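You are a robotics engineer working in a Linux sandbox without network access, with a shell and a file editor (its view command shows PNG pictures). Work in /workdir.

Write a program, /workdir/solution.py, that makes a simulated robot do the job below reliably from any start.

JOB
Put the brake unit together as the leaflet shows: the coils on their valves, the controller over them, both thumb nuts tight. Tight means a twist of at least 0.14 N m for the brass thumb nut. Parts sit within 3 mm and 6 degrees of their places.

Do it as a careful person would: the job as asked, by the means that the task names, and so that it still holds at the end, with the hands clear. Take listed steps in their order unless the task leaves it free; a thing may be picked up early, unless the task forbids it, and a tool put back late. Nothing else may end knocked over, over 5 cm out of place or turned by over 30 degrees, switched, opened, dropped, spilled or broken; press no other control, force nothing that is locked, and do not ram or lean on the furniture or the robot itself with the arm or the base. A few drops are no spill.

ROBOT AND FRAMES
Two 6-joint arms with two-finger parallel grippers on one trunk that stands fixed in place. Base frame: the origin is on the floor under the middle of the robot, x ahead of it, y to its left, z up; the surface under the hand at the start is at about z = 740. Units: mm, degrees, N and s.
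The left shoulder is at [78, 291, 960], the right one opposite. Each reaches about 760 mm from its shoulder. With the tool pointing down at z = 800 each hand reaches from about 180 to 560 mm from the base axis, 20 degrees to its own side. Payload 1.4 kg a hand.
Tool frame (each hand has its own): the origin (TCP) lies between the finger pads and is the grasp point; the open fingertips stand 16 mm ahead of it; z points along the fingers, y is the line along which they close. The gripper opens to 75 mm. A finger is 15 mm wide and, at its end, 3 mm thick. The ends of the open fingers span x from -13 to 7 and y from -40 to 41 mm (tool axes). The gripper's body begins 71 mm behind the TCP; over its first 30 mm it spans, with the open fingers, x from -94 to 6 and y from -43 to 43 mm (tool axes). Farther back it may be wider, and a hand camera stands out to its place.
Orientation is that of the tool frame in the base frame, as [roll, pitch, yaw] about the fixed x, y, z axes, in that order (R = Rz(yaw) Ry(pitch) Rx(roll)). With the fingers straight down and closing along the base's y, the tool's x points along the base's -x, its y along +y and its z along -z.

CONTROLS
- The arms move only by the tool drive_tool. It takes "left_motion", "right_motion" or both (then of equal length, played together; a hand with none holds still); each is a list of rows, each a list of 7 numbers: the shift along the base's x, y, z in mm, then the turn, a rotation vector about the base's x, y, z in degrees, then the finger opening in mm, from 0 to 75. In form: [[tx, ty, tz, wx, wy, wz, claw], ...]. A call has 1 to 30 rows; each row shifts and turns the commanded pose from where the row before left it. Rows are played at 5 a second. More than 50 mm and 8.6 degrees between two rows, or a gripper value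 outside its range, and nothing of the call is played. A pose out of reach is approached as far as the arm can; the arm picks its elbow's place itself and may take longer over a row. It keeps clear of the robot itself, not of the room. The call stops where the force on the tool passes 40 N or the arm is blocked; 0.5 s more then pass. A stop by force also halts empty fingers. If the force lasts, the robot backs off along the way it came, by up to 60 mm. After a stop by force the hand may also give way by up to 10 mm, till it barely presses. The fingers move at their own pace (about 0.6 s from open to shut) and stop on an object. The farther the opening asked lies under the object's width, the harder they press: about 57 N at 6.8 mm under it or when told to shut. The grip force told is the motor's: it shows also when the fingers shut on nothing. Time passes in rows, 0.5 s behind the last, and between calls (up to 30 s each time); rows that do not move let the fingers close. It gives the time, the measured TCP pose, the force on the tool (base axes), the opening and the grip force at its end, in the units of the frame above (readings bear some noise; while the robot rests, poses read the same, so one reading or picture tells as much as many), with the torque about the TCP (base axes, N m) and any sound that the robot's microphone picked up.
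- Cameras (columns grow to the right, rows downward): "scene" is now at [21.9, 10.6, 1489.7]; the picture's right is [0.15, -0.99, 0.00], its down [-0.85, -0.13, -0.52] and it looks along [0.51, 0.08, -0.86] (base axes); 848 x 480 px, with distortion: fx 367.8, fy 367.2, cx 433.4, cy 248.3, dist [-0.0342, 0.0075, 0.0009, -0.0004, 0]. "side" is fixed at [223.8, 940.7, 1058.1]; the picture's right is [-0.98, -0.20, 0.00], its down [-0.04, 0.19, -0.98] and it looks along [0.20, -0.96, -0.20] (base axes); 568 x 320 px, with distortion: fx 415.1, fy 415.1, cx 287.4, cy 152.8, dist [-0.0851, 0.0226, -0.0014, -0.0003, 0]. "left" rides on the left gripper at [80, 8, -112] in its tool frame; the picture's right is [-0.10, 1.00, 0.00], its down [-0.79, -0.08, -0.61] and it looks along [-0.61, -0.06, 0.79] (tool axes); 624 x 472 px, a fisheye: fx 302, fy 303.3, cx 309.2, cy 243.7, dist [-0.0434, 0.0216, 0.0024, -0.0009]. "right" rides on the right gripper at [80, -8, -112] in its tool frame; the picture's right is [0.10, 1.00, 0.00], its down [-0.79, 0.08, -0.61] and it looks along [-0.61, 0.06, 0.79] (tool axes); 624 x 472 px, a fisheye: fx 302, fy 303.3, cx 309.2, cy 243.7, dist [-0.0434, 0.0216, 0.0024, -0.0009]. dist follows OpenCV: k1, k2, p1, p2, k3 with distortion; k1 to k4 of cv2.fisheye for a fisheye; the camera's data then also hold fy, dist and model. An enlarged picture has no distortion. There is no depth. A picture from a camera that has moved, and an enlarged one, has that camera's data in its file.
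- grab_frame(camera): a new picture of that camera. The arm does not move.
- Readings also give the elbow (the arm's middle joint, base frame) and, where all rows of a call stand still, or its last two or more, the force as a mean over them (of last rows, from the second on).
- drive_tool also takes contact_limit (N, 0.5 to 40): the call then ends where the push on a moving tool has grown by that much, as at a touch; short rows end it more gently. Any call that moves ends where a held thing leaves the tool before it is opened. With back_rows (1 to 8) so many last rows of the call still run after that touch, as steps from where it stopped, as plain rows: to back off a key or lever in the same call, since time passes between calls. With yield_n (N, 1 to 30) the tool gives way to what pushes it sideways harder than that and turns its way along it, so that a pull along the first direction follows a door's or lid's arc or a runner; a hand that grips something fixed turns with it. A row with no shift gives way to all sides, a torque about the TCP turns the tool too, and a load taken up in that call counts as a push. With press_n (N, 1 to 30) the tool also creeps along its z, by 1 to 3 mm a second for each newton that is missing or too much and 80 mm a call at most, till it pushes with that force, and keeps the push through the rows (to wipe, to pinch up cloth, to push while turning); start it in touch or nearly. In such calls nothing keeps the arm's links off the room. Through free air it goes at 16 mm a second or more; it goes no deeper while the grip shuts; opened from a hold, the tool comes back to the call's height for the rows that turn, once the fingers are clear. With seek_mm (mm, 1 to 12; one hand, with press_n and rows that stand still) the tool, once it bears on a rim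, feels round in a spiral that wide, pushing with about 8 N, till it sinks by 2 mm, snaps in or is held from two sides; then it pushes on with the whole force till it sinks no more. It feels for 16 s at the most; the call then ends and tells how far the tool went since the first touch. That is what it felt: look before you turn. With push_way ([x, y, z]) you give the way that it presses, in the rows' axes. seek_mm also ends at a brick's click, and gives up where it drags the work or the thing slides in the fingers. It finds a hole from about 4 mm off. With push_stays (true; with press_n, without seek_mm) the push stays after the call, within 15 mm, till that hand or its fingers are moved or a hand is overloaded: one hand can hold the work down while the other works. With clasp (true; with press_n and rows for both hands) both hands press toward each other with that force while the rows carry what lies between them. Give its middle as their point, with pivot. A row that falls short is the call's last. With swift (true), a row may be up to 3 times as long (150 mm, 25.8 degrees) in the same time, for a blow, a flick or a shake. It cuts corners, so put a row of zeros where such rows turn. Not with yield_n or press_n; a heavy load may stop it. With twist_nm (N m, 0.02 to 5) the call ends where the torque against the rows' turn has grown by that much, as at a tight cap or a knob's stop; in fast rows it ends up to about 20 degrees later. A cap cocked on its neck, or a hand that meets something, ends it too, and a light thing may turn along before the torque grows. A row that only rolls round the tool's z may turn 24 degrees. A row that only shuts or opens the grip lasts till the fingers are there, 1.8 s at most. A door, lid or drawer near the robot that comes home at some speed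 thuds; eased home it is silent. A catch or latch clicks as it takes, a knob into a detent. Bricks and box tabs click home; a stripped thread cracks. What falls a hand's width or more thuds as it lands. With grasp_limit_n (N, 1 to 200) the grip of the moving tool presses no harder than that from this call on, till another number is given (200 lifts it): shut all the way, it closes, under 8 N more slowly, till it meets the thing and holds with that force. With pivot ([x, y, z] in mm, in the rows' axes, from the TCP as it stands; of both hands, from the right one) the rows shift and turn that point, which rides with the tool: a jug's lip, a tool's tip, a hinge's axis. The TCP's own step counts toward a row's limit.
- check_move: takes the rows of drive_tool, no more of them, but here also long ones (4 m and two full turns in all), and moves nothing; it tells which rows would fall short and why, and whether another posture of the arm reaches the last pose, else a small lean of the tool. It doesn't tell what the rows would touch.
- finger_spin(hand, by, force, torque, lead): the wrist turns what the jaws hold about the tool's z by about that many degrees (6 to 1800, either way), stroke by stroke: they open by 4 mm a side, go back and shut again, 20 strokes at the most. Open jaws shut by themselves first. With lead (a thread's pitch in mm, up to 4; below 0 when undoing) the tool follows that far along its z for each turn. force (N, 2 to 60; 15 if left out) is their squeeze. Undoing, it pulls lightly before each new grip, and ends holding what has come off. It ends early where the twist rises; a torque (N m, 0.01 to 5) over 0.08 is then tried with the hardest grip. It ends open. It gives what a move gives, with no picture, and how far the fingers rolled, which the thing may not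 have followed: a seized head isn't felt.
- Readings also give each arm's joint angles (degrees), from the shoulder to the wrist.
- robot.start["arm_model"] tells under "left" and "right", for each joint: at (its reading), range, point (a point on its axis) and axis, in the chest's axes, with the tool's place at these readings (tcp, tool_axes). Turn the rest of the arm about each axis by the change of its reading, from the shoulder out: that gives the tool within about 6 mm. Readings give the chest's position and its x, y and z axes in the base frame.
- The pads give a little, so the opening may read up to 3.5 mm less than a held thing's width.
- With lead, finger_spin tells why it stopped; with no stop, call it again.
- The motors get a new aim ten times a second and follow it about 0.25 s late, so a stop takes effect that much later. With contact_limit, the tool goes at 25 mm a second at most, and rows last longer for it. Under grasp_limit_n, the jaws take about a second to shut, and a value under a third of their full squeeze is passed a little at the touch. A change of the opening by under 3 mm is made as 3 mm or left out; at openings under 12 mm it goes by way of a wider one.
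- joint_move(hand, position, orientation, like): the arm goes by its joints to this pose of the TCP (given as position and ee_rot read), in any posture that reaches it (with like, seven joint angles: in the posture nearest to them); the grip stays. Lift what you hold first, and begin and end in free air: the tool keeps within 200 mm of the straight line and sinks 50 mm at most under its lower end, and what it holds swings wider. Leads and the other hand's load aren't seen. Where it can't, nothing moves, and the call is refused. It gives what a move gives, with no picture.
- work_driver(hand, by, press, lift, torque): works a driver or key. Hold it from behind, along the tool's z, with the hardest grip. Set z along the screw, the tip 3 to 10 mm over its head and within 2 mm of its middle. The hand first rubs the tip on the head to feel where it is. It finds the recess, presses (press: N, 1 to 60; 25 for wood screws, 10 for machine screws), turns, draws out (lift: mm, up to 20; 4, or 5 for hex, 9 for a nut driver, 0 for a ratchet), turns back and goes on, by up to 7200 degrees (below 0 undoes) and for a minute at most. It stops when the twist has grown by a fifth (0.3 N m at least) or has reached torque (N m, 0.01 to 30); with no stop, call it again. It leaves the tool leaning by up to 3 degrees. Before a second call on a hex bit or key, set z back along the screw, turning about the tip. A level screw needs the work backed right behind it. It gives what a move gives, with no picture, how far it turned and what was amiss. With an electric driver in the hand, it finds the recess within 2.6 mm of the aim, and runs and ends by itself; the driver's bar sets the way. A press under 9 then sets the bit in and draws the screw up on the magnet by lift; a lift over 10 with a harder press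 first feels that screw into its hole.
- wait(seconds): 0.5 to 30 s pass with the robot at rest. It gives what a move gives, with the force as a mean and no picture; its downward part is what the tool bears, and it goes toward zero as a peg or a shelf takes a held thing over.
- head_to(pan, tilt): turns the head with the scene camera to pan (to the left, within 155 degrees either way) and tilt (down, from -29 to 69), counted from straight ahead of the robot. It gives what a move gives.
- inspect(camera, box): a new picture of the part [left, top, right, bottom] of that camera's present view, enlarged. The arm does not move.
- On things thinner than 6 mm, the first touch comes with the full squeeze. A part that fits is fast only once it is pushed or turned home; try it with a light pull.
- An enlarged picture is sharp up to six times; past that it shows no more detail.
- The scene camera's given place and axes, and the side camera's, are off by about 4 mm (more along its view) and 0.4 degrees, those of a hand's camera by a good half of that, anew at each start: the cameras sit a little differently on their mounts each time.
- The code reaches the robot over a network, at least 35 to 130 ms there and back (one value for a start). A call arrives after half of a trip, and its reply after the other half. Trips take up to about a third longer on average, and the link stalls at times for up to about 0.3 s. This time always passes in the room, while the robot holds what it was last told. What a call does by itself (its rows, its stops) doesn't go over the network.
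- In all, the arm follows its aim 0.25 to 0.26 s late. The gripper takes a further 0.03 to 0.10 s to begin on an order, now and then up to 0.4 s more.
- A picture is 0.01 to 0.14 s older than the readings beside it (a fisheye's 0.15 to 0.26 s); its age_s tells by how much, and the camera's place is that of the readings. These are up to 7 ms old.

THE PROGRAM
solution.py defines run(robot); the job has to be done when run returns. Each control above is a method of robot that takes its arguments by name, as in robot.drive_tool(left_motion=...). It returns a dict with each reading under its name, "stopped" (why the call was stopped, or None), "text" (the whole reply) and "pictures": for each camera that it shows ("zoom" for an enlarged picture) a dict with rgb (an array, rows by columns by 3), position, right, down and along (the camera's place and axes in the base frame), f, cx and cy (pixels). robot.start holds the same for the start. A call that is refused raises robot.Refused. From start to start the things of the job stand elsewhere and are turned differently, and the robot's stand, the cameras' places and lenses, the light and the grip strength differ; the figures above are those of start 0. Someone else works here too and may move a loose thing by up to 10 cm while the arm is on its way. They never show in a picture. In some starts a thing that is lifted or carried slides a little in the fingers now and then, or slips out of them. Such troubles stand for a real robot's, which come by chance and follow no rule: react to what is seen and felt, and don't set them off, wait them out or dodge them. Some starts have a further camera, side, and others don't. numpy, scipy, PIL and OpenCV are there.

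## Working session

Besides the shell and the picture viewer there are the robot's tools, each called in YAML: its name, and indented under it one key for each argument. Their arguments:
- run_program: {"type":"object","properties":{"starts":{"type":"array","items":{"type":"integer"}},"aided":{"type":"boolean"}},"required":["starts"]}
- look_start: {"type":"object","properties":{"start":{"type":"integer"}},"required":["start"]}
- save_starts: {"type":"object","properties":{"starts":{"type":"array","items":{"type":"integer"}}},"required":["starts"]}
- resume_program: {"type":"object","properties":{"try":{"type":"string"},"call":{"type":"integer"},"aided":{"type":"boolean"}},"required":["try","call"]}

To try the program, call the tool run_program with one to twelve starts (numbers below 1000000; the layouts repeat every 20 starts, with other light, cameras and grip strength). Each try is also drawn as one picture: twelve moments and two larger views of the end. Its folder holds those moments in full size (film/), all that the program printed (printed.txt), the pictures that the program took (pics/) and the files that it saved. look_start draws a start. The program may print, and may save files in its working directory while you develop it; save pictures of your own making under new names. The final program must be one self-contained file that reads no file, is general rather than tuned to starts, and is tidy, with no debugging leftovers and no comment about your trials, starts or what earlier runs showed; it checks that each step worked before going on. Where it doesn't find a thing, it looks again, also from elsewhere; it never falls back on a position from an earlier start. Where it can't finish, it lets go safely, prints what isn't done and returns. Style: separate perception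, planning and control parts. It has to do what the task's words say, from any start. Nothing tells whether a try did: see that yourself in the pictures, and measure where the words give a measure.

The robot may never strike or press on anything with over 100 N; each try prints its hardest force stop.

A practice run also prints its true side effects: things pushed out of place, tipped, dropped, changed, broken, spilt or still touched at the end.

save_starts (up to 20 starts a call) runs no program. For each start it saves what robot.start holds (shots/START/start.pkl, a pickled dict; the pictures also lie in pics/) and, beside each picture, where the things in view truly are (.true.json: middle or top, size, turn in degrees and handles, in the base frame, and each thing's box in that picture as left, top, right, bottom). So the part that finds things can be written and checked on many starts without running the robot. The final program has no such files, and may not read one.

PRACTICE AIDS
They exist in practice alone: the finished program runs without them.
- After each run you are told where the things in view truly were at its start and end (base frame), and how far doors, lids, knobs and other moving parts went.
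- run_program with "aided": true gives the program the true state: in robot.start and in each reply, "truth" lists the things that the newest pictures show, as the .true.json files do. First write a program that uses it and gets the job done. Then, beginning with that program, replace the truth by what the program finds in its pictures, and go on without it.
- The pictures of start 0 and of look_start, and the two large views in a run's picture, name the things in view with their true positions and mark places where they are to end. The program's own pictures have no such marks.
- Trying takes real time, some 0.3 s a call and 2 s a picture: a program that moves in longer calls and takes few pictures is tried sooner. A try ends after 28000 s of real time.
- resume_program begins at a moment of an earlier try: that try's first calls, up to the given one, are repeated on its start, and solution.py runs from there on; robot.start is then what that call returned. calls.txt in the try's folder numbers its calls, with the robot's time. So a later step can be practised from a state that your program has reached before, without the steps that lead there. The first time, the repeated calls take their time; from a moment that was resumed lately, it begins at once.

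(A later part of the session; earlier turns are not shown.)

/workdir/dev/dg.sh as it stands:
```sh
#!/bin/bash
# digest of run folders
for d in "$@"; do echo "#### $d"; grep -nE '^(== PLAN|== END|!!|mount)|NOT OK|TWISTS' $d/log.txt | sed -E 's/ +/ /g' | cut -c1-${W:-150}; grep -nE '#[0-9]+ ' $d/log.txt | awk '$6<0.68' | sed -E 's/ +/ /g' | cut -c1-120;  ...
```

run_program:
  starts: [63,64,65,68,69,70,71,72]

```text
start 63: the program ran to its end; ended at 1565 s after 958 calls; force stops 0; side effects: none; picture: runs/021_start63/film.png
truly, at the start (base frame, mm): yellow valve coil middle [510.0, 132.0, 759.0], turned -60.0 degrees; yellow valve coil middle [449.0, 76.0, 759.0], turned 149.0 degrees; yellow valve coil middle [540.0, 212.0, 751.0], turned 63.0 degrees; blue valve coil middle [441.0, 24.0, 759.0], turned 74.0 degrees; blue valve coil middle [638.0, 51.0, 751.0], turned -111.0 degrees; blue valve coil middle [431.0, 249.0, 751.0], turned -70.0 degrees; brake controller middle [624.0, -298.0, 772.0], turned 7.0 degrees; brass thumb nut middle [305.0, -259.0, 747.0], turned 148.0 degrees; brass thumb nut middle [482.0, -333.0, 755.0], turned 71.0 degrees; brake valve block middle [522.0, -90.0, 791.0], turned -90.0 degrees; short blue kit board middle [505.0, -90.0, 748.0], turned -90.0 degrees
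truly, at the end (base frame, mm): yellow valve coil middle [515.0, -120.0, 805.0], turned -114.0 degrees; yellow valve coil middle [515.0, -91.0, 805.0], turned 149.0 degrees; yellow valve coil middle [516.0, -60.0, 805.0], turned 113.0 degrees; blue valve coil middle [475.0, -90.0, 805.0], turned 72.0 degrees; blue valve coil middle [475.0, -60.0, 805.0], turned -155.0 degrees; blue valve coil middle [475.0, -120.0, 805.0], turned -144.0 degrees; brake controller middle [495.0, -91.0, 818.0], turned -90.0 degrees; brass thumb nut middle [470.0, -142.0, 833.0], turned -129.0 degrees; brass thumb nut middle [529.0, -38.0, 833.0], turned 148.0 degrees; return label middle [500.0, 660.0, 815.0], turned -90.0 degrees; label feeder middle [526.0, 660.0, 777.0], turned -90.0 degrees; brake valve block middle [522.0, -90.0, 791.0], turned -90.0 degrees
The brake unit is assembled, and both nuts are tight.

start 64: the program ran to its end; ended at 1405 s after 958 calls; force stops 0; side effects: none; picture: runs/021_start64/film.png
truly, at the start (base frame, mm): yellow valve coil middle [505.0, 91.0, 759.0], turned 117.0 degrees; yellow valve coil middle [346.0, 47.0, 751.0], turned -72.0 degrees; yellow valve coil middle [373.0, 142.0, 750.0], turned -89.0 degrees; blue valve coil middle [552.0, 230.0, 759.0], turned -107.0 degrees; blue valve coil middle [584.0, 130.0, 759.0], turned 178.0 degrees; blue valve coil middle [442.0, 227.0, 759.0], turned -13.0 degrees; brake controller middle [553.0, -206.0, 772.0], turned 40.0 degrees; brass thumb nut middle [421.0, -299.0, 755.0], turned 105.0 degrees; brass thumb nut middle [345.0, -238.0, 747.0], turned -110.0 degrees; brake valve block middle [522.0, -40.0, 791.0], turned -90.0 degrees; short blue kit board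 middle [505.0, -40.0, 748.0], turned -90.0 degrees; return label middle [500.0, 710.0, 815.0], turned -90.0 degrees; label feeder middle [526.0, 710.0, 777.0], turned -90.0 degrees
truly, at the end (base frame, mm): yellow valve coil middle [515.0, -70.0, 805.0], turned 130.0 degrees; yellow valve coil middle [515.0, -40.0, 805.0], turned -74.0 degrees; yellow valve coil middle [515.0, -10.0, 805.0], turned -46.0 degrees; blue valve coil middle [475.0, -39.0, 805.0], turned -154.0 degrees; blue valve coil middle [475.0, -9.0, 805.0], turned 110.0 degrees; blue valve coil middle [475.0, -70.0, 805.0], turned -73.0 degrees; brake controller middle [495.0, -40.0, 818.0], turned -90.0 degrees; brass thumb nut middle [470.0, -92.0, 833.0], turned -156.0 degrees; brass thumb nut middle [528.0, 12.0, 833.0], turned -28.0 degrees; return label middle [500.0, 710.0, 815.0], turned -90.0 degrees; label feeder middle [526.0, 710.0, 777.0], turned -90.0 degrees
Trying again: the right hand does not see what it came for.
The brake unit is assembled, and both nuts are tight.

start 65: the program ran to its end; ended at 1265 s after 893 calls; force stops 0; side effects: none; picture: runs/021_start65/film.png
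truly, at the start (base frame, mm): yellow valve coil middle [533.0, 124.0, 759.0], turned -161.0 degrees; yellow valve coil middle [383.0, 143.0, 751.0], turned 6.0 degrees; yellow valve coil middle [486.0, 347.0, 751.0], turned 14.0 degrees; blue valve coil middle [430.0, 201.0, 759.0], turned 125.0 degrees; blue valve coil middle [660.0, 146.0, 751.0], turned 126.0 degrees; blue valve coil middle [412.0, 77.0, 759.0], turned -88.0 degrees; brake controller middle [599.0, -136.0, 772.0], turned -172.0 degrees; brass thumb nut middle [480.0, -171.0, 755.0], turned -167.0 degrees; brass thumb nut middle [311.0, -226.0, 747.0], turned -85.0 degrees; brake valve block middle [522.0, 10.0, 791.0], turned -90.0 degrees; short blue kit board middle [505.0, 10.0, 748.0], turned -90.0 degrees
truly, at the end (base frame, mm): yellow valve coil middle [515.0, 41.0, 805.0], turned -156.0 degrees; yellow valve coil middle [515.0, -19.0, 805.0], turned -54.0 degrees; yellow valve coil middle [515.0, 10.0, 805.0], turned -30.0 degrees; blue valve coil middle [475.0, 11.0, 805.0], turned 95.0 degrees; blue valve coil middle [475.0, 41.0, 805.0], turned 61.0 degrees; blue valve coil middle [475.0, -20.0, 805.0], turned 178.0 degrees; brake controller middle [495.0, 10.0, 818.0], turned -90.0 degrees; brass thumb nut middle [470.0, -41.0, 833.0], turned -87.0 degrees; brass thumb nut middle [528.0, 62.0, 833.0], turned 6.0 degrees; return label middle [500.0, 760.0, 815.0], turned -90.0 degrees
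Trying again: the right hand does not see what it came for.
The brake unit is assembled, and both nuts are tight.

start 68: the program ran to its end; ended at 1472 s after 947 calls; force stops 0; side effects: none; picture: runs/021_start68/film.png
truly, at the start (base frame, mm): yellow valve coil middle [512.0, -96.0, 759.0], turned 104.0 degrees; yellow valve coil middle [466.0, 268.0, 759.0], turned 140.0 degrees; yellow valve coil middle [446.0, 134.0, 759.0], turned 41.0 degrees; blue valve coil middle [550.0, 269.0, 759.0], turned 70.0 degrees; blue valve coil middle [667.0, 189.0, 751.0], turned -168.0 degrees; blue valve coil middle [513.0, 338.0, 751.0], turned 71.0 degrees; brake controller middle [625.0, -165.0, 772.0], turned 177.0 degrees; brass thumb nut middle [464.0, -188.0, 755.0], turned -118.0 degrees; brass thumb nut middle [359.0, -154.0, 747.0], turned -172.0 degrees; brake valve block middle [522.0, 10.0, 791.0], turned -90.0 degrees; short blue kit board middle [505.0, 10.0, 748.0], turned -90.0 degrees; return label middle [500.0, 760.0, 815.0], turned -90.0 degrees
truly, at the end (base frame, mm): yellow valve coil middle [515.0, 40.0, 805.0], turned 172.0 degrees; yellow valve coil middle [515.0, 9.0, 805.0], turned 15.0 degrees; blue valve coil middle [475.0, -20.0, 805.0], turned -24.0 degrees; blue valve coil middle [476.0, 40.0, 805.0], turned 162.0 degrees; blue valve coil middle [476.0, 10.0, 805.0], turned 28.0 degrees; brake controller middle [495.0, 10.0, 818.0], turned -91.0 degrees; brass thumb nut middle [470.0, -42.0, 833.0], turned -28.0 degrees; brass thumb nut middle [529.0, 62.0, 833.0], turned -93.0 degrees; return label middle [500.0, 760.0, 815.0], turned -90.0 degrees
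Trying again: the yellow coil slipped out of the fingers.
Trying again: the controller slipped out of the fingers.
The brake unit is assembled, and both nuts are tight.

start 69: the program ran to its end; ended at 2251 s after 1295 calls; force stops 2, the hardest at 42 N; side effects: none; picture: runs/021_start69/film.png
truly, at the start (base frame, mm): yellow valve coil middle [508.0, 130.0, 759.0], turned 6.0 degrees; yellow valve coil middle [456.0, 231.0, 759.0], turned -33.0 degrees; yellow valve coil middle [491.0, 301.0, 751.0], turned 152.0 degrees; blue valve coil middle [373.0, 48.0, 750.0], turned -90.0 degrees; blue valve coil middle [603.0, 135.0, 759.0], turned 127.0 degrees; blue valve coil middle [410.0, 143.0, 759.0], turned -121.0 degrees; brake controller middle [595.0, -214.0, 772.0], turned -10.0 degrees; brass thumb nut middle [319.0, -195.0, 747.0], turned -126.0 degrees; brass thumb nut middle [404.0, -361.0, 747.0], turned 25.0 degrees; brake valve block middle [522.0, -40.0, 791.0], turned -90.0 degrees; short blue kit board middle [505.0, -40.0, 748.0], turned -90.0 degrees; return label middle [500.0, 710.0, 815.0], turned -90.0 degrees; label feeder middle [526.0, 710.0, 777.0], turned -90.0 degrees
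truly, at the end (base frame, mm): yellow valve coil middle [515.0, -70.0, 805.0], turned -37.0 degrees; yellow valve coil middle [515.0, -10.0, 805.0], turned -67.0 degrees; yellow valve coil middle [515.0, -40.0, 805.0], turned 116.0 degrees; blue valve coil middle [475.0, -10.0, 805.0], turned -106.0 degrees; blue valve coil middle [475.0, -70.0, 805.0], turned 69.0 degrees; blue valve coil middle [475.0, -40.0, 805.0], turned -134.0 degrees; brake controller middle [495.0, -40.0, 818.0], turned -90.0 degrees; brass thumb nut middle [528.0, 12.0, 833.0], turned -41.0 degrees; brass thumb nut middle [470.0, -92.0, 833.0], turned 149.0 degrees; return label middle [500.0, 710.0, 815.0], turned -90.0 degrees; label feeder middle [526.0, 710.0, 777.0], turned -90.0 degrees
Trying again: the right hand does not see what it came for.
Trying again: the yellow coil has been moved.
Trying again: the left hand does not see what it came for.
Trying again: the right hand does not see what it came for.
Trying again: the left hand does not see what it came for.
Trying again: the right hand does not see what it came for.
Trying again: the left hand does not see what it came for.
Trying again: the left hand does not see what it came for.
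Trying again: the right hand does not see what it came for.
Trying again: the blue coil has been moved.
Trying again: the left hand does not see what it came for.
Trying again: the right hand does not see what it came for.
Trying again: the left hand does not see what it came for.
Trying again: the right hand does not see what it came for.
Trying again: the right hand does not see what it came for.
While setting down: the right hand does not see what it came for.
The brake unit is assembled, and both nuts are tight.

start 70: the program ran to its end; ended at 1519 s after 974 calls; force stops 0; side effects: none; picture: runs/021_start70/film.png
truly, at the start (base frame, mm): yellow valve coil middle [612.0, 124.0, 759.0], turned -141.0 degrees; yellow valve coil middle [496.0, 100.0, 759.0], turned 14.0 degrees; yellow valve coil middle [550.0, 323.0, 751.0], turned 9.0 degrees; blue valve coil middle [278.0, 58.0, 751.0], turned 112.0 degrees; blue valve coil middle [572.0, 198.0, 759.0], turned -78.0 degrees; blue valve coil middle [403.0, 203.0, 759.0], turned -96.0 degrees; brake controller middle [546.0, -149.0, 772.0], turned -117.0 degrees; brass thumb nut middle [386.0, -169.0, 749.0], turned -126.0 degrees; brass thumb nut middle [388.0, -263.0, 751.0], turned 113.0 degrees; brake valve block middle [522.0, 10.0, 791.0], turned -90.0 degrees; short blue kit board middle [505.0, 10.0, 748.0], turned -90.0 degrees
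truly, at the end (base frame, mm): yellow valve coil middle [516.0, -21.0, 805.0], turned 177.0 degrees; yellow valve coil middle [515.0, 40.0, 805.0], turned 112.0 degrees; yellow valve coil middle [515.0, 9.0, 805.0], turned -46.0 degrees; blue valve coil middle [476.0, 10.0, 805.0], turned 131.0 degrees; blue valve coil middle [476.0, 40.0, 805.0], turned -123.0 degrees; blue valve coil middle [475.0, -21.0, 805.0], turned -142.0 degrees; brake controller middle [495.0, 9.0, 818.0], turned -90.0 degrees; brass thumb nut middle [529.0, 61.0, 833.0], turned -105.0 degrees; brass thumb nut middle [471.0, -42.0, 833.0], turned -176.0 degrees; return label middle [500.0, 760.0, 815.0], turned -90.0 degrees
Trying again: the thumb nut slipped out of the fingers.
The brake unit is assembled, and both nuts are tight.

start 71: the program ran to its end; ended at 1304 s after 917 calls; force stops 2, the hardest at 44 N; side effects: none; picture: runs/021_start71/film.png
truly, at the start (base frame, mm): yellow valve coil middle [518.0, 256.0, 759.0], turned 14.0 degrees; yellow valve coil middle [450.0, 382.0, 751.0], turned -73.0 degrees; yellow valve coil middle [437.0, 189.0, 759.0], turned 67.0 degrees; blue valve coil middle [374.0, 170.0, 750.0], turned -136.0 degrees; blue valve coil middle [580.0, 231.0, 759.0], turned -123.0 degrees; blue valve coil middle [430.0, 268.0, 759.0], turned -82.0 degrees; brake controller middle [565.0, -93.0, 772.0], turned -101.0 degrees; brass thumb nut middle [320.0, -206.0, 747.0], turned -162.0 degrees; brass thumb nut middle [478.0, -200.0, 755.0], turned -154.0 degrees; brake valve block middle [522.0, 60.0, 791.0], turned -90.0 degrees; short blue kit board middle [505.0, 60.0, 748.0], turned -90.0 degrees
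truly, at the end (base frame, mm): yellow valve coil middle [515.0, 90.0, 805.0], turned -68.0 degrees; yellow valve coil middle [515.0, 60.0, 805.0], turned -113.0 degrees; yellow valve coil middle [515.0, 30.0, 805.0], turned 21.0 degrees; blue valve coil middle [475.0, 90.0, 805.0], turned -38.0 degrees; blue valve coil middle [475.0, 30.0, 805.0], turned 146.0 degrees; blue valve coil middle [475.0, 60.0, 805.0], turned -128.0 degrees; brake controller middle [495.0, 60.0, 818.0], turned -90.0 degrees; brass thumb nut middle [528.0, 112.0, 833.0], turned -75.0 degrees; brass thumb nut middle [470.0, 8.0, 833.0], turned -70.0 degrees
The brake unit is assembled, and both nuts are tight.

start 72: the program ran to its end; ended at 1484 s after 964 calls; force stops 0; side effects: none; picture: runs/021_start72/film.png
truly, at the start (base frame, mm): yellow valve coil middle [663.0, 277.0, 759.0], turned 106.0 degrees; yellow valve coil middle [447.0, 183.0, 759.0], turned -13.0 degrees; yellow valve coil middle [461.0, 302.0, 759.0], turned 108.0 degrees; blue valve coil middle [552.0, 332.0, 759.0], turned 174.0 degrees; blue valve coil middle [550.0, 224.0, 759.0], turned -66.0 degrees; blue valve coil middle [476.0, 246.0, 759.0], turned 33.0 degrees; brake controller middle [616.0, -153.0, 772.0], turned -155.0 degrees; brass thumb nut middle [303.0, -144.0, 747.0], turned -109.0 degrees; brass thumb nut middle [508.0, -181.0, 755.0], turned 86.0 degrees
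truly, at the end (base frame, mm): yellow valve coil middle [565.0, 91.0, 805.0], turned 155.0 degrees; yellow valve coil middle [565.0, 60.0, 805.0], turned -42.0 degrees; yellow valve coil middle [565.0, 30.0, 805.0], turned 51.0 degrees; blue valve coil middle [525.0, 60.0, 805.0], turned 130.0 degrees; blue valve coil middle [525.0, 90.0, 805.0], turned -109.0 degrees; blue valve coil middle [525.0, 30.0, 805.0], turned -42.0 degrees; brake controller middle [545.0, 60.0, 818.0], turned -90.0 degrees; brass thumb nut middle [578.0, 112.0, 833.0], turned -18.0 degrees; brass thumb nut middle [520.0, 8.0, 833.0], turned 147.0 degrees
The brake unit is assembled, and both nuts are tight.
```

```bash
cd /workdir; W=170 dev/dg.sh runs/021_start68; grep SURVEY runs/021_start68/log.txt | cut -c1-250; ls runs/021_start68 | head -30
```

```text
#### runs/021_start68
4:mount left [ 0.2 1.4 -1.5]
8:mount right [-0.9 0.5 0.6]
11:== PLAN 2s cost 0.5 yellow left tilt 24 w 22 [474.2 263.4 762.6] 1 -> [521.9 5.8 809.4] 0 SEAT
20: l withdraw<take c41 t49 [461.1 267.6 787.4] lag [0. 0. 0.] [0. 0. 0.] F [ 0.9 -0.2 -1.1] M [-2. -5. 2.] gap 14.6 0.1 NOT OK stopped in row 3 (left hand): the held thi
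21: l withdraw<take c42 t50 [460.2 267.7 821.5] lag [-0.9 0.1 -1.9] [0.1 0.1 0. ] F [ 0.7 -0.2 -1.8] M [ 1. -5. -2.] gap 0.0 44.2 NOT OK time_s: 50.4
31:!! Trying again: the yellow coil slipped out of the fingers.
37:== PLAN 1s cost 0.6 yellow left tilt 24 w 22 [453.9 129.9 762.6] 1 -> [521.9 5.8 809.4] 0 SEAT
77:== PLAN 2s cost 0.6 yellow right tilt 24 w 22 [ 519.3 -100.2 762.6] 1 -> [521.7 -24.2 809.4] 0 SEAT
126:== PLAN 1s cost 4.1 yellow left tilt 24 w 22 [473.2 261.5 762.6] 1 -> [522. 35.8 809.4] 0 SEAT
163:== PLAN 1s cost 0.0 blue left tilt 18 w 22 [520.9 332.5 755.6] 1 -> [481.9 6. 809.4] 0 SEAT
201:== PLAN 0s cost 1.2 blue left tilt 30 w 22 [558.4 264.4 762.6] 1 -> [481.7 -24. 809.4] 0 SEAT
241:== PLAN 0s cost 1.4 blue left tilt 42 w 22 [674.7 183.6 755.6] 1 -> [482. 36. 809.4] 0 SEAT
281:== PLAN 0s cost 1.9 controller right tilt 42 w 24 [ 632.5 -169.9 783.3] 6 -> [501.9 5.9 830.4] 0 SEAT
295: r travel<arrive c336 t490 [565.3 -84.1 902.1] lag [0. 0. 0.] [0. 0. 0.] F [ 0.6 -0.5 -0.8] M [-2. -3. -3.] gap 0.0 43.0 NOT OK stopped in row 13 (right hand): the he
296:!! Trying again: the controller slipped out of the fingers.
302:== PLAN 0s cost 4.7 controller right tilt 36 w 24 [ 573.6 -110. 783.7] 0 -> [501.9 5.9 830.4] 0 SEAT
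361:== PLAN 2s cost 4.6 nut left tilt 30 w 25 [ 365.8 -157.7 751.5] 1 -> [535.1 57.8 837.4] 0 SEAT
412:== PLAN 1s cost 5.8 nut left tilt 30 w 25 [535.1 57.8 837.4] 0 angle 100
588: TWISTS [ 8 8 4 4 3 2 2 10 4 5 3 2 4 2 3 2 5 4 8 7]
611: TWISTS [-2 5 -8 3 4 2 1 -3 0 -6 -1 -1 3 2 0 6 7 5 -2 -3]
638: TWISTS [ 0 -3 -5 0 0 -2 1 -1 -3 -5 -3 2 1 -1 3 1 0 3 -1 1]
664: TWISTS [ 0 0 2 -1 5 2 5 -2 0 4 12 11 22 21 23 15 2 5 57]
670:== PLAN 1s cost 2.4 nut right tilt 12 w 25 [ 471. -192.1 758.5] 0 -> [476.6 -46. 837.4] 0 SEAT
705:== PLAN 1s cost 4.1 nut right tilt 18 w 25 [476.6 -46. 837.4] 0 angle 120
882: TWISTS [ 3 1 5 1 5 5 8 3 4 0 3 5 2 -1 6 4 5 2 -1 5 1 -3 4 8]
910: TWISTS [ 8 1 6 8 2 1 4 -5 4 0 0 2 4 -1 6 -1 2 1 2 8 7 2 -4 6]
943: TWISTS [-1 6 3 -2 5 0 -1 3 -1 -1 0 -1 3 5 8 4 9 2 7 18 21 27 25 14]
954: TWISTS [23 28 57]
960:!! The brake unit is assembled, and both nuts are tight.
961:== END real 1707
353: #93 block r20 sup 0.31 col 0.4 doubt 0.83 d [ -5.3 -10.7 5.2] rot [-0.3 -0.3 -0.3] 28.0s
354: #94 block r20 sup 0.24 col -1.3 doubt 2.63 d [ -4.1 -4. -25.7] rot [ 2.3 3.5 -13.7] 26.7s
355: #95 block r20 sup 0.18 col -1.3 doubt 2.33 d [ -6.2 -19.8 -26.6] rot [ 3.1 3.1 11.3] 19.8s
356: #96 block r20 sup 0.17 col -1.3 doubt 2.16 d [-61.7 2.3 0.5] rot [ 2.6 8. 15.4] 19.4s
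357: #97 block r20 sup 0.27 col -1.4 doubt 2.84 d [ 35.4 -16.9 -45.3] rot [-5. 0.8 20. ] 16.3s
358: #98 block r20 sup 0.15 col -1.5 doubt 3.03 d [-10.6 -33.7 10.6] rot [ -4.3 1.1 -10. ] 21.3s
359: #99 block r20 sup 0.32 col -1.3 doubt 2.52 d [ 54.2 -23.5 -47.8] rot [ 0. -0.9 -21.1] 32.8s
== SURVEY 1 c32 76s (real 84) filled [] lacking [0, 0, 0, 0] block [501.9   5.9 798.4] c[ 632 -169  783]/6 n[ 365 -157  751]/1 n[ 470 -192  758]/0 y[453 129 762]/1 y[474 263 762]/1 y[ 519 -100  762]/1 b[558 264 762]/1 b[520 332 755]/1 b[674 183 755]/
== SURVEY 2 c63 42s (real 140) filled [] lacking [0, 0, 0, 0] block [501.9   5.9 798.4] c[ 632 -169  783]/6 n[ 365 -157  751]/1 n[ 470 -192  758]/0 y[473 261 762]/1 y[453 129 762]/1 y[ 519 -100  762]/1 b[558 264 762]/1 b[520 332 755]/1 b[674 183 755]
== SURVEY 3 c109 44s (real 218) filled [0] lacking [0, 0, 0, 0] block [501.9   5.9 798.4] c[ 632 -169  783]/6 n[ 365 -157  751]/1 n[ 470 -192  758]/0 y[473 261 762]/1 y[ 519 -100  762]/1 b[558 264 762]/1 b[520 332 755]/1 b[674 183 755]/1
== SURVEY 4 c159 61s (real 321) filled [0, 1] lacking [0, 0, 0, 0] block [501.9   5.9 798.4] c[ 632 -169  783]/6 n[ 365 -157  751]/1 n[ 470 -192  758]/0 y[473 261 762]/1 b[558 264 762]/1 b[520 332 755]/1 b[674 183 755]/1
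== SURVEY 5 c200 52s (real 403) filled [0, 1, 2] lacking [0, 0, 0, 0] block [501.9   5.9 798.4] c[ 632 -169  783]/6 n[ 365 -157  751]/1 n[ 470 -192  758]/0 b[558 264 762]/1 b[520 332 755]/1 b[674 183 755]/1
== SURVEY 6 c241 55s (real 494) filled [0, 1, 2, 3] lacking [0, 0, 0, 0] block [501.9   5.9 798.4] c[ 632 -169  783]/6 n[ 365 -157  751]/1 n[ 470 -192  758]/0 b[558 264 762]/1 b[674 183 755]/1
== SURVEY 7 c283 76s (real 606) filled [0, 1, 2, 3, 4] lacking [0, 0, 0, 0] block [501.9   5.9 798.4] c[ 632 -169  783]/6 n[ 365 -157  751]/1 n[ 470 -192  758]/0 b[674 183 755]/1
== SURVEY 8 c323 84s (real 882) filled [0, 1, 2, 3, 4, 5] lacking [0, 0, 0, 0] block [501.9   5.9 798.4] c[ 632 -169  783]/6 n[ 365 -157  751]/1 n[ 470 -192  758]/0
== SURVEY 9 c351 71s (real 968) filled [0, 1, 2, 3, 4, 5] lacking [0, 0, 0, 0] block [501.9   5.9 798.4] c[ 573 -110  783]/0 n[ 365 -157  751]/1 n[ 470 -192  758]/0
== SURVEY 10 c408 193s (real 1204) filled [0, 1, 2, 3, 4, 5, 6] lacking [0, 0, 0, 0] block [501.9   5.9 798.4] n[ 365 -157  751]/1 n[ 470 -192  758]/0
== SURVEY 11 c455 11s (real 1254) filled [0, 1, 2, 3, 4, 5, 6, 7] lacking [0, 0, 0, 0] block [501.9   5.9 798.4] n[ 470 -192  758]/0
== SURVEY 12 c688 9s (real 1492) filled [0, 1, 2, 3, 4, 5, 6, 7] lacking [0, 0, 0, 0] block [501.9   5.9 798.4] n[ 470 -192  758]/0
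== SURVEY 13 c718 3s (real 1520) filled [0, 1, 2, 3, 4, 5, 6, 7, 8] lacking [0, 0, 0, 0] block [501.9   5.9 798.4]
== SURVEY 14 c947 2s (real 1707) filled [0, 1, 2, 3, 4, 5, 6, 7, 8] lacking [0, 0, 0, 0] block [501.9   5.9 798.4]
calls.txt
film
film.png
log.txt
o001.jpg
o002.jpg
o003.jpg
o004.jpg
o005.jpg
o006.jpg
o007.jpg
o008.jpg
o009.jpg
o010.jpg
o011.jpg
o012.jpg
o013.jpg
o014.jpg
o015.jpg
o016.jpg
o017.jpg
o018.jpg
o019.jpg
o020.jpg
o021.jpg
o022.jpg
o023.jpg
o024.jpg
o025.jpg
o026.jpg
```

View /workdir/runs/021_start68/film.png

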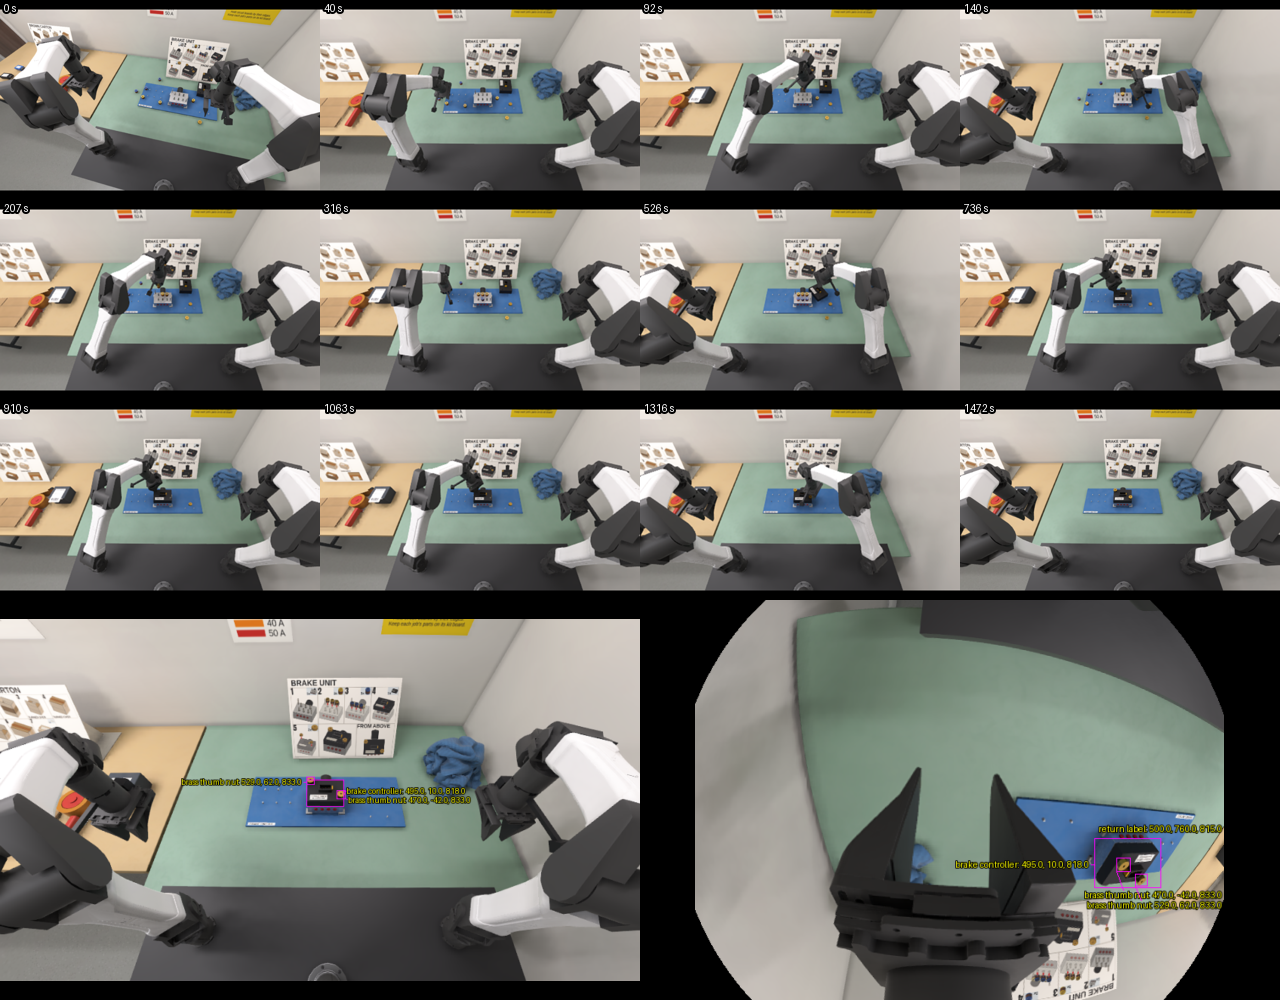

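```bash
cd /workdir; sed -n 296,360p runs/021_start68/log.txt | cut -c1-200 | grep -E '#|OFFSET' | head -40; W=170 dev/dg.sh runs/021_start69
```

```text
  #80 controller r28 sup 0.85 col 2.1 doubt 0.14 d [-1.2 14.3  5.5] rot [ 2.1 -3.7  1. ] 1.4s
  #81 controller r6 sup 0.85 col 2.1 doubt 0.10 d [-2.6 -1.2  0.7] rot [ 0.1  0.  -0. ] 0.7s
  #82 controller r6 sup 0.90 col 2.1 doubt 0.11 d [-1.4 -0.8 -0. ] rot [0. 0. 0.] 0.8s
  #83 controller r5 sup 0.87 col 2.4 doubt 0.11 d [ -0.9  -0.4 -13.2] rot [ 0.5 -1.7 -0.3] 1.8s
  #84 controller r5 sup 0.90 col 2.4 doubt 0.10 d [-0.5 -0.2 -0.6] rot [-0.1  0.  -0. ] 0.7s
  #85 block r36 sup 0.85 col 1.4 doubt 0.59 d [ 1.3 23.2  4.3] rot [ 4.1 -3.2  0.8] 3.8s
     OFFSET 26.0 66.5 [ -2.7 -22.1  66.5] [-4.9  3.4 -1.1]
  #86 controller r5 sup 0.90 col 2.4 doubt 0.10 d [0.1 0.2 0.1] rot [-0.   0.1 -0.1] 0.5s
  #87 block r5 sup 0.81 col 1.1 doubt 0.31 d [-2.3  0.8  0.2] rot [-2.6 -0.8 -0. ] 1.2s
     OFFSET 6.2 52.4 [ 2.9 -6.8 52.4] [2.  1.1 0.2]
  #88 controller r5 sup 0.90 col 2.3 doubt 0.10 d [-0.  -0.1  0.1] rot [0.1 0.  0. ] 0.5s
  #89 block r5 sup 0.80 col 1.2 doubt 0.32 d [-0.2 -0.7 -1.9] rot [-0.2  0.1 -0.1] 1.3s
     OFFSET 1.7 47.6 [ 1.6  0.1 47.6] [ 0.1 -0.2  0. ]
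  #90 controller r5 sup 0.90 col 2.4 doubt 0.10 d [-0.   0.   0.1] rot [-0.1 -0.   0. ] 0.6s
  #91 block r5 sup 0.81 col 1.1 doubt 0.31 d [-0.5  0.6  0.5] rot [0.1 0.  0. ] 1.6s
     OFFSET 0.8 43.9 [ 0.6 -0.3 43.9] [-0.1 -0.1 -0. ]
  #92 controller r5 sup 0.90 col 2.4 doubt 0.10 d [-0.1  0.   0. ] rot [ 0.  -0.  -0.1] 0.6s
  #93 block r20 sup 0.31 col 0.4 doubt 0.83 d [ -5.3 -10.7   5.2] rot [-0.3 -0.3 -0.3] 28.0s
  #94 block r20 sup 0.24 col -1.3 doubt 2.63 d [ -4.1  -4.  -25.7] rot [  2.3   3.5 -13.7] 26.7s
  #95 block r20 sup 0.18 col -1.3 doubt 2.33 d [ -6.2 -19.8 -26.6] rot [ 3.1  3.1 11.3] 19.8s
  #96 block r20 sup 0.17 col -1.3 doubt 2.16 d [-61.7   2.3   0.5] rot [ 2.6  8.  15.4] 19.4s
  #97 block r20 sup 0.27 col -1.4 doubt 2.84 d [ 35.4 -16.9 -45.3] rot [-5.   0.8 20. ] 16.3s
  #98 block r20 sup 0.15 col -1.5 doubt 3.03 d [-10.6 -33.7  10.6] rot [ -4.3   1.1 -10. ] 21.3s
  #99 block r20 sup 0.32 col -1.3 doubt 2.52 d [ 54.2 -23.5 -47.8] rot [  0.   -0.9 -21.1] 32.8s
#### runs/021_start69
4:mount left [-1.5 -0.1 2.9]
8:mount right [ 0. -0.3 2.1]
11:== PLAN 1s cost 0.4 yellow left tilt 30 w 22 [491.4 306.4 744.1] 1 -> [512.8 -36.1 797.9] 0 SEAT
56:== PLAN 1s cost 1.2 yellow left tilt 36 w 22 [507.5 134.7 751.1] 1 -> [512.7 -66.1 797.9] 0 SEAT
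102:== PLAN 0s cost 3.2 yellow right tilt 48 w 22 [456. 236.6 751.1] 1 -> [512.9 -6.1 797.9] 0 SEAT
134:!! Trying again: the right hand does not see what it came for.
154:== PLAN 1s cost 0.3 yellow right tilt 24 w 22 [346.9 -31.3 744. ] 0 -> [512.9 -6.1 797.9] 0 SEAT
158:!! Trying again: the yellow coil has been moved.
164:== PLAN 1s cost 0.4 yellow right tilt 24 w 22 [269.5 -45.5 744. ] 0 -> [512.9 -6.1 797.9] 0 SEAT
203:== PLAN 1s cost 0.2 blue left tilt 24 w 22 [409.6 148.1 751.1] 1 -> [472.8 -35.9 797.9] 0 SEAT
241:== PLAN 1s cost 0.8 blue left tilt 30 w 22 [602.9 139.6 751. ] 1 -> [472.7 -65.9 797.9] 0 SEAT
291:== PLAN 11s cost 20.1 blue left tilt 90 w 22 [373.6 52.7 744.2] 91 -> [345. 105. 744.1] 90 RELAY
302:!! Trying again: the left hand does not see what it came for.
308:== PLAN 7s cost 20.2 blue right tilt 96 w 22 [373.6 52.7 744.2] 91 -> [ 345. -105. 744.1] 90 RELAY
312:!! Trying again: the right hand does not see what it came for.
318:== PLAN 9s cost 20.9 blue left tilt 114 w 22 [373.6 52.7 744.2] 91 -> [345. 105. 744.1] 90 RELAY
326:!! Trying again: the left hand does not see what it came for.
332:== PLAN 5s cost 21.5 blue right tilt 120 w 22 [373.6 52.7 744.2] 91 -> [ 345. -105. 744.1] 90 RELAY
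336:!! Trying again: the right hand does not see what it came for.
342:== PLAN 6s cost 23.1 blue left tilt 138 w 22 [373.6 52.7 744.2] 91 -> [345. 35. 744.1] 90 RELAY
346:!! Trying again: the left hand does not see what it came for.
352:== PLAN 5s cost 23.1 blue left tilt 90 w 22 [373.6 52.7 744.2] 91 -> [345. 105. 744.1] 90 RELAY
363:!! Trying again: the left hand does not see what it came for.
369:== PLAN 5s cost 23.2 blue right tilt 96 w 22 [373.6 52.7 744.2] 91 -> [ 345. -105. 744.1] 90 RELAY
373:!! Trying again: the right hand does not see what it came for.
379:== PLAN 4s cost 23.8 blue right tilt 144 w 22 [373.6 52.7 744.2] 91 -> [345. -35. 745.5] 99 RELAY
382:!! Trying again: the blue coil has been moved.
388:== PLAN 4s cost 23.9 blue left tilt 114 w 22 [373.6 52.7 744.2] 91 -> [345. 105. 744.1] 90 RELAY
402:!! Trying again: the left hand does not see what it came for.
408:== PLAN 4s cost 24.5 blue right tilt 120 w 22 [373.6 52.7 744.2] 91 -> [ 345. -105. 744.1] 90 RELAY
412:!! Trying again: the right hand does not see what it came for.
418:== PLAN 4s cost 26.1 blue left tilt 138 w 22 [373.6 52.7 744.2] 91 -> [345. 35. 744.1] 90 RELAY
422:!! Trying again: the left hand does not see what it came for.
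428:== PLAN 4s cost 26.2 blue right tilt 96 w 22 [373.6 52.7 744.2] 91 -> [ 345. -105. 744.1] 90 RELAY
436:!! Trying again: the right hand does not see what it came for.
442:== PLAN 4s cost 26.8 blue right tilt 144 w 22 [373.6 52.7 744.2] 91 -> [345. -35. 745.5] 99 RELAY
449: r correct<reach c586 t1035 [359.3 47.3 762.8] lag [0. 0. 0.] [0. 0. 0.] F [-1.6 -1.6 -1.4] M [ 2. -4. 4.] gap 39.8 0.0 NOT OK stopped in row 3 (right hand): the forc
452: r correct<reach c589 t1038 [360.3 44.2 762.5] lag [0. 0. 0.] [0. 0. 0.] F [-5.1 -3.9 12.4] M [-32. 6. -13.] gap 39.4 0.0 NOT OK stopped in row 2 (right hand): the fo
464:!! Trying again: the right hand does not see what it came for.
470:!! While setting down: the right hand does not see what it came for.
476:== PLAN 6s cost 19.6 blue left tilt -60 w 22 [ 379.8 -131.6 747.5] 115 -> [285. 105. 747.5] 24 RELAY
503:== PLAN 0s cost 0.1 blue right tilt 18 w 22 [278. 103.8 744. ] 1 -> [472.9 -5.9 797.9] 0 SEAT
544:== PLAN 0s cost 6.7 controller right tilt 42 w 48 [ 591.2 -209.8 772.6] 1 -> [492.8 -36. 818.9] 0 SEAT
597:== PLAN 1s cost 5.1 nut left tilt 30 w 25 [ 316.4 -189.9 740. ] 1 -> [526. 15.9 825.9] 0 SEAT
631:== PLAN 0s cost 6.2 nut left tilt 36 w 25 [526. 15.9 825.9] 0 angle 100
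818: TWISTS [5 6 8 1 6 5 3 5 3 5 4 6 5 5 5 5 5 4 4 6]
841: TWISTS [-2 -3 -1 -5 2 3 -1 1 3 2 -2 -1 0 -4 0 8 5 2 3 4]
868: TWISTS [-8 -3 -1 3 0 5 -1 4 2 2 -2 -5 -2 0 -3 1 -5 -1 1 7]
892: TWISTS [-3 0 -1 -1 -3 0 -2 5 -2 -1 -8 7 12 10 16 21 36]
898:== PLAN 0s cost 1.1 nut right tilt 6 w 25 [ 399.3 -355.6 740.1] 1 -> [467.6 -87.9 825.9] 0 SEAT
942:== PLAN 0s cost 3.9 nut right tilt 6 w 25 [467.6 -87.9 825.9] 0 angle 120
1089: TWISTS [ 0 5 1 4 5 0 5 1 2 3 1 2 3 6 2 3 6 5 7 -2 2 5 1 1]
1116: TWISTS [ 0 0 6 1 1 0 1 3 3 4 3 4 4 2 -2 0 -1 2 -1 2 1 6 3 6]
1147: TWISTS [-2 -2 4 1 3 1 3 1 5 3 -2 1 1 1 4 2 1 2 1 0 4 1 7 -1]
1178: TWISTS [ 8 2 2 1 4 2 3 2 0 6 5 1 -1 4 0 3 -5 1 4 -1 2 2 -1 1]
1198: TWISTS [ 3 0 4 11 12 14 17 21 23 54]
1204:!! The brake unit is assembled, and both nuts are tight.
1205:== END real 2428
132: #38 yellow r5 sup 0.55 col 1.1 doubt 0.19 d [ 3.8 -3.4 -0.6] rot [-2.7 -0.9 0.1] 4.7s
133: #39 yellow r15 sup 0.49 col 1.3 doubt 0.22 d [ 5.8 -7.5 -0.1] rot [10.5 -4.1 0.6] 4.8s
156: #41 yellow r28 sup 0.12 col -3.0 doubt 36.44 d [41.6 4.9 34.6] rot [ 8.9 40.4 2.8] 1.6s
157: #42 yellow r38 sup 0.59 col -3.0 doubt 1.25 d [ 17.2 -25.4 41.3] rot [17.2 46.6 -4.3] 1.7s
293: #78 blue r28 sup 0.61 col 2.1 doubt 0.30 d [4. 1.4 5. ] rot [-16. 1.8 1. ] 4.2s
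294: #79 blue r38 sup 0.61 col 2.1 doubt 0.30 d [4. 1.4 5. ] rot [-1. 1.9 0.7] 4.4s
297: #80 blue r6 sup 0.59 col 1.9 doubt 0.18 d [-1.3 -4.5 -2.5] rot [ 7.9 -0.8 -0.3] 4.1s
298: #81 blue r16 sup 0.58 col 1.9 doubt 0.18 d [-1.4 -4.5 -2.5] rot [30. -0.9 -0.5] 3.8s
300: #82 blue r6 sup 0.55 col 1.8 doubt 0.17 d [ 1.6 -0.1 -0.1] rot [-0.1 -1.4 0.6] 4.9s
301: #83 blue r16 sup 0.55 col 1.8 doubt 0.17 d [ 1.6 -0.2 -0.1] rot [ 0. -1.3 1.1] 6.9s
310: #84 blue r28 sup 0.56 col 2.0 doubt 0.33 d [ 0.1 -3.5 7.8] rot [-0. 0.9 -1.2] 3.1s
311: #85 blue r38 sup 0.56 col 2.0 doubt 0.33 d [ 0.1 -3.5 7.8] rot [15. 0.8 -1.3] 4.3s
320: #86 blue r28 sup 0.60 col 1.4 doubt 0.33 d [6. 1.4 3.9] rot [0. 1. 1.1] 3.4s
321: #87 blue r38 sup 0.60 col 1.4 doubt 0.33 d [6. 1.4 3.9] rot [15. 1.2 0.9] 3.8s
324: #88 blue r6 sup 0.49 col 1.5 doubt 0.21 d [ 3.3 -1.3 -2.4] rot [ 0. -2. 0.3] 2.9s
325: #89 blue r16 sup 0.58 col 1.4 doubt 0.21 d [-2.7 -1.1 0.5] rot [15.1 4.3 -0.9] 3.4s
334: #90 blue r28 sup 0.57 col 1.2 doubt 0.35 d [ 0.4 -3.2 6.5] rot [ 7.8 1.2 -1.2] 2.8s
335: #91 blue r38 sup 0.57 col 1.2 doubt 0.35 d [ 0.4 -3.2 6.5] rot [29.8 0.9 -1.6] 4.3s
344: #92 blue r28 sup 0.51 col 0.1 doubt 0.35 d [2.9 0.8 4.1] rot [16. 3. 0.3] 1.6s
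345: #93 blue r38 sup 0.57 col -0.1 doubt 0.31 d [3.3 0.6 3.3] rot [22. 6.2 -1.4] 1.6s
354: #94 blue r28 sup 0.61 col 2.0 doubt 0.30 d [3.6 1.4 5.1] rot [0. 1.5 0.5] 1.6s
355: #95 blue r38 sup 0.61 col 2.0 doubt 0.30 d [3.6 1.4 5.1] rot [15. 1.6 0.3] 1.8s
358: #96 blue r6 sup 0.58 col 2.0 doubt 0.17 d [ 0.6 -1.6 0.2] rot [-0. -1.2 -0. ] 1.3s
359: #97 blue r16 sup 0.58 col 2.0 doubt 0.17 d [ 0.6 -1.6 0.2] rot [ 0. -1.1 0.7] 1.6s
361: #98 blue r6 sup 0.58 col 1.9 doubt 0.15 d [-0.9 -2.3 -0.2] rot [ 8. 0.1 -0.2] 2.1s
362: #99 blue r16 sup 0.58 col 1.9 doubt 0.15 d [-0.9 -2.3 -0.2] rot [23. 0.1 -0.2] 1.6s
371: #100 blue r28 sup 0.57 col 2.0 doubt 0.33 d [ 0.1 -3.5 8. ] rot [-8. 1.2 -0.9] 1.7s
372: #101 blue r38 sup 0.57 col 2.0 doubt 0.33 d [ 0.1 -3.5 8. ] rot [30. 0.6 -1.7] 2.0s
390: #103 blue r28 sup 0.59 col 1.3 doubt 0.34 d [5.3 1. 4.1] rot [8. 1. 0.8] 1.0s
391: #104 blue r38 sup 0.59 col 1.3 doubt 0.34 d [5.3 1. 4.1] rot [8. 1.1 1.1] 1.2s
394: #105 blue r6 sup 0.59 col 1.3 doubt 0.18 d [-4.3 -2.5 -0.3] rot [ 7.9 5.1 -1.7] 1.4s
395: #106 blue r16 sup 0.59 col 1.3 doubt 0.17 d [-4.4 -2.5 -0.3] rot [30.7 4.8 -3. ] 1.6s
400: #107 blue r6 sup 0.58 col 1.1 doubt 0.19 d [1.7 1.5 2.4] rot [ 0.1 -1.3 1.1] 1.6s
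401: #108 blue r16 sup 0.58 col 1.1 doubt 0.19 d [1.7 1.5 2.4] rot [15.1 -1.1 1.3] 1.5s
410: #109 blue r28 sup 0.57 col 1.2 doubt 0.32 d [-1. -2.4 6.7] rot [ 7.8 1.3 -0.9] 1.2s
411: #110 blue r38 sup 0.57 col 1.2 doubt 0.32 d [-1. -2.4 6.7] rot [22.8 1.1 -1.1] 1.3s
420: #111 blue r28 sup 0.52 col 0.1 doubt 0.35 d [2.8 0.3 4. ] rot [0. 2.7 1. ] 1.1s
421: #112 blue r38 sup 0.52 col 0.1 doubt 0.35 d [2.8 0.3 4. ] rot [15. 2.8 0.7] 1.3s
430: #113 blue r28 sup 0.58 col 1.9 doubt 0.28 d [-1. -3.6 9. ] rot [16. 1.7 -1.7] 1.2s
431: #114 blue r38 sup 0.58 col 1.9 doubt 0.28 d [-1. -3.6 9. ] rot [31. 1.5 -1.9] 1.4s
434: #115 blue r6 sup 0.56 col 1.7 doubt 0.18 d [-0.2 1.8 2.1] rot [ 0. -0.2 0.6] 1.3s
435: #116 blue r16 sup 0.57 col 1.7 doubt 0.18 d [-0.2 1.8 2.1] rot [30. -0.5 -0.1] 1.5s
447: #118 blue r6 sup 0.67 col -0.1 doubt 0.23 d [-0.2 -1.1 0.7] rot [-0.3 3.7 -0.2] 1.0s
453: #120 blue r6 sup 0.67 col -0.9 doubt 0.25 d [ 0.9 -1. -1.1] rot [-0.3 1.1 -0.6] 1.2s
454: #121 blue r16 sup 0.67 col -0.9 doubt 0.24 d [ 0.9 -0.9 -1.2] rot [ 1.6 -0. 4.2] 1.2s
462: #122 blue r5 sup 0.26 col -2.5 doubt 0.71 d [ 9.4 6.3 -0.7] rot [ 0.8 -4.8 0.8] 0.8s
463: #123 blue r15 sup 0.27 col -2.3 doubt 2.68 d [27. 18.9 6.9] rot [16.1 32.8 2.5] 0.3s
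468: #124 blue r5 sup 0.37 col -2.8 doubt 1.50 d [-82.5 -37.8 25.1] rot [0.2 0.7 2.8] 0.7s
469: #125 blue r15 sup 0.34 col -2.7 doubt 3.50 d [-51.3 -16.7 20.9] rot [0.2 2.7 4.1] 0.4s
589: #156 block r20 sup 0.34 col 0.4 doubt 0.84 d [ 0.6 10.4 -3.9] rot [0.7 0.2 0.3] 12.4s
590: #157 block r20 sup 0.21 col -1.0 doubt 2.16 d [ -6.5 -12.8 -35.6] rot [ -0.9 -0.1 -21.1] 9.9s
591: #158 block r20 sup 0.27 col -1.3 doubt 3.28 d [ 132.7 14.4 -125.9] rot [ 0.2 3.6 -18.1] 11.5s
592: #159 block r20 sup 0.22 col -1.2 doubt 2.87 d [ 6.8 -7.9 -31.8] rot [ 1.1 -2.7 -1.1] 10.8s
593: #160 block r20 sup 0.15 col -1.4 doubt 2.17 d [-22.8 -15.7 -8.8] rot [ 2.5 0. -15. ] 8.0s
594: #161 block r20 sup 0.16 col -1.4 doubt 2.64 d [ 11. -21.3 -3.9] rot [ 3.3 -3.4 2.3] 7.7s
595: #162 block r20 sup 0.32 col -1.2 doubt 2.36 d [ 85.4 0.9 -59.3] rot [ 4.3 -2. -14.3] 12.2s
```

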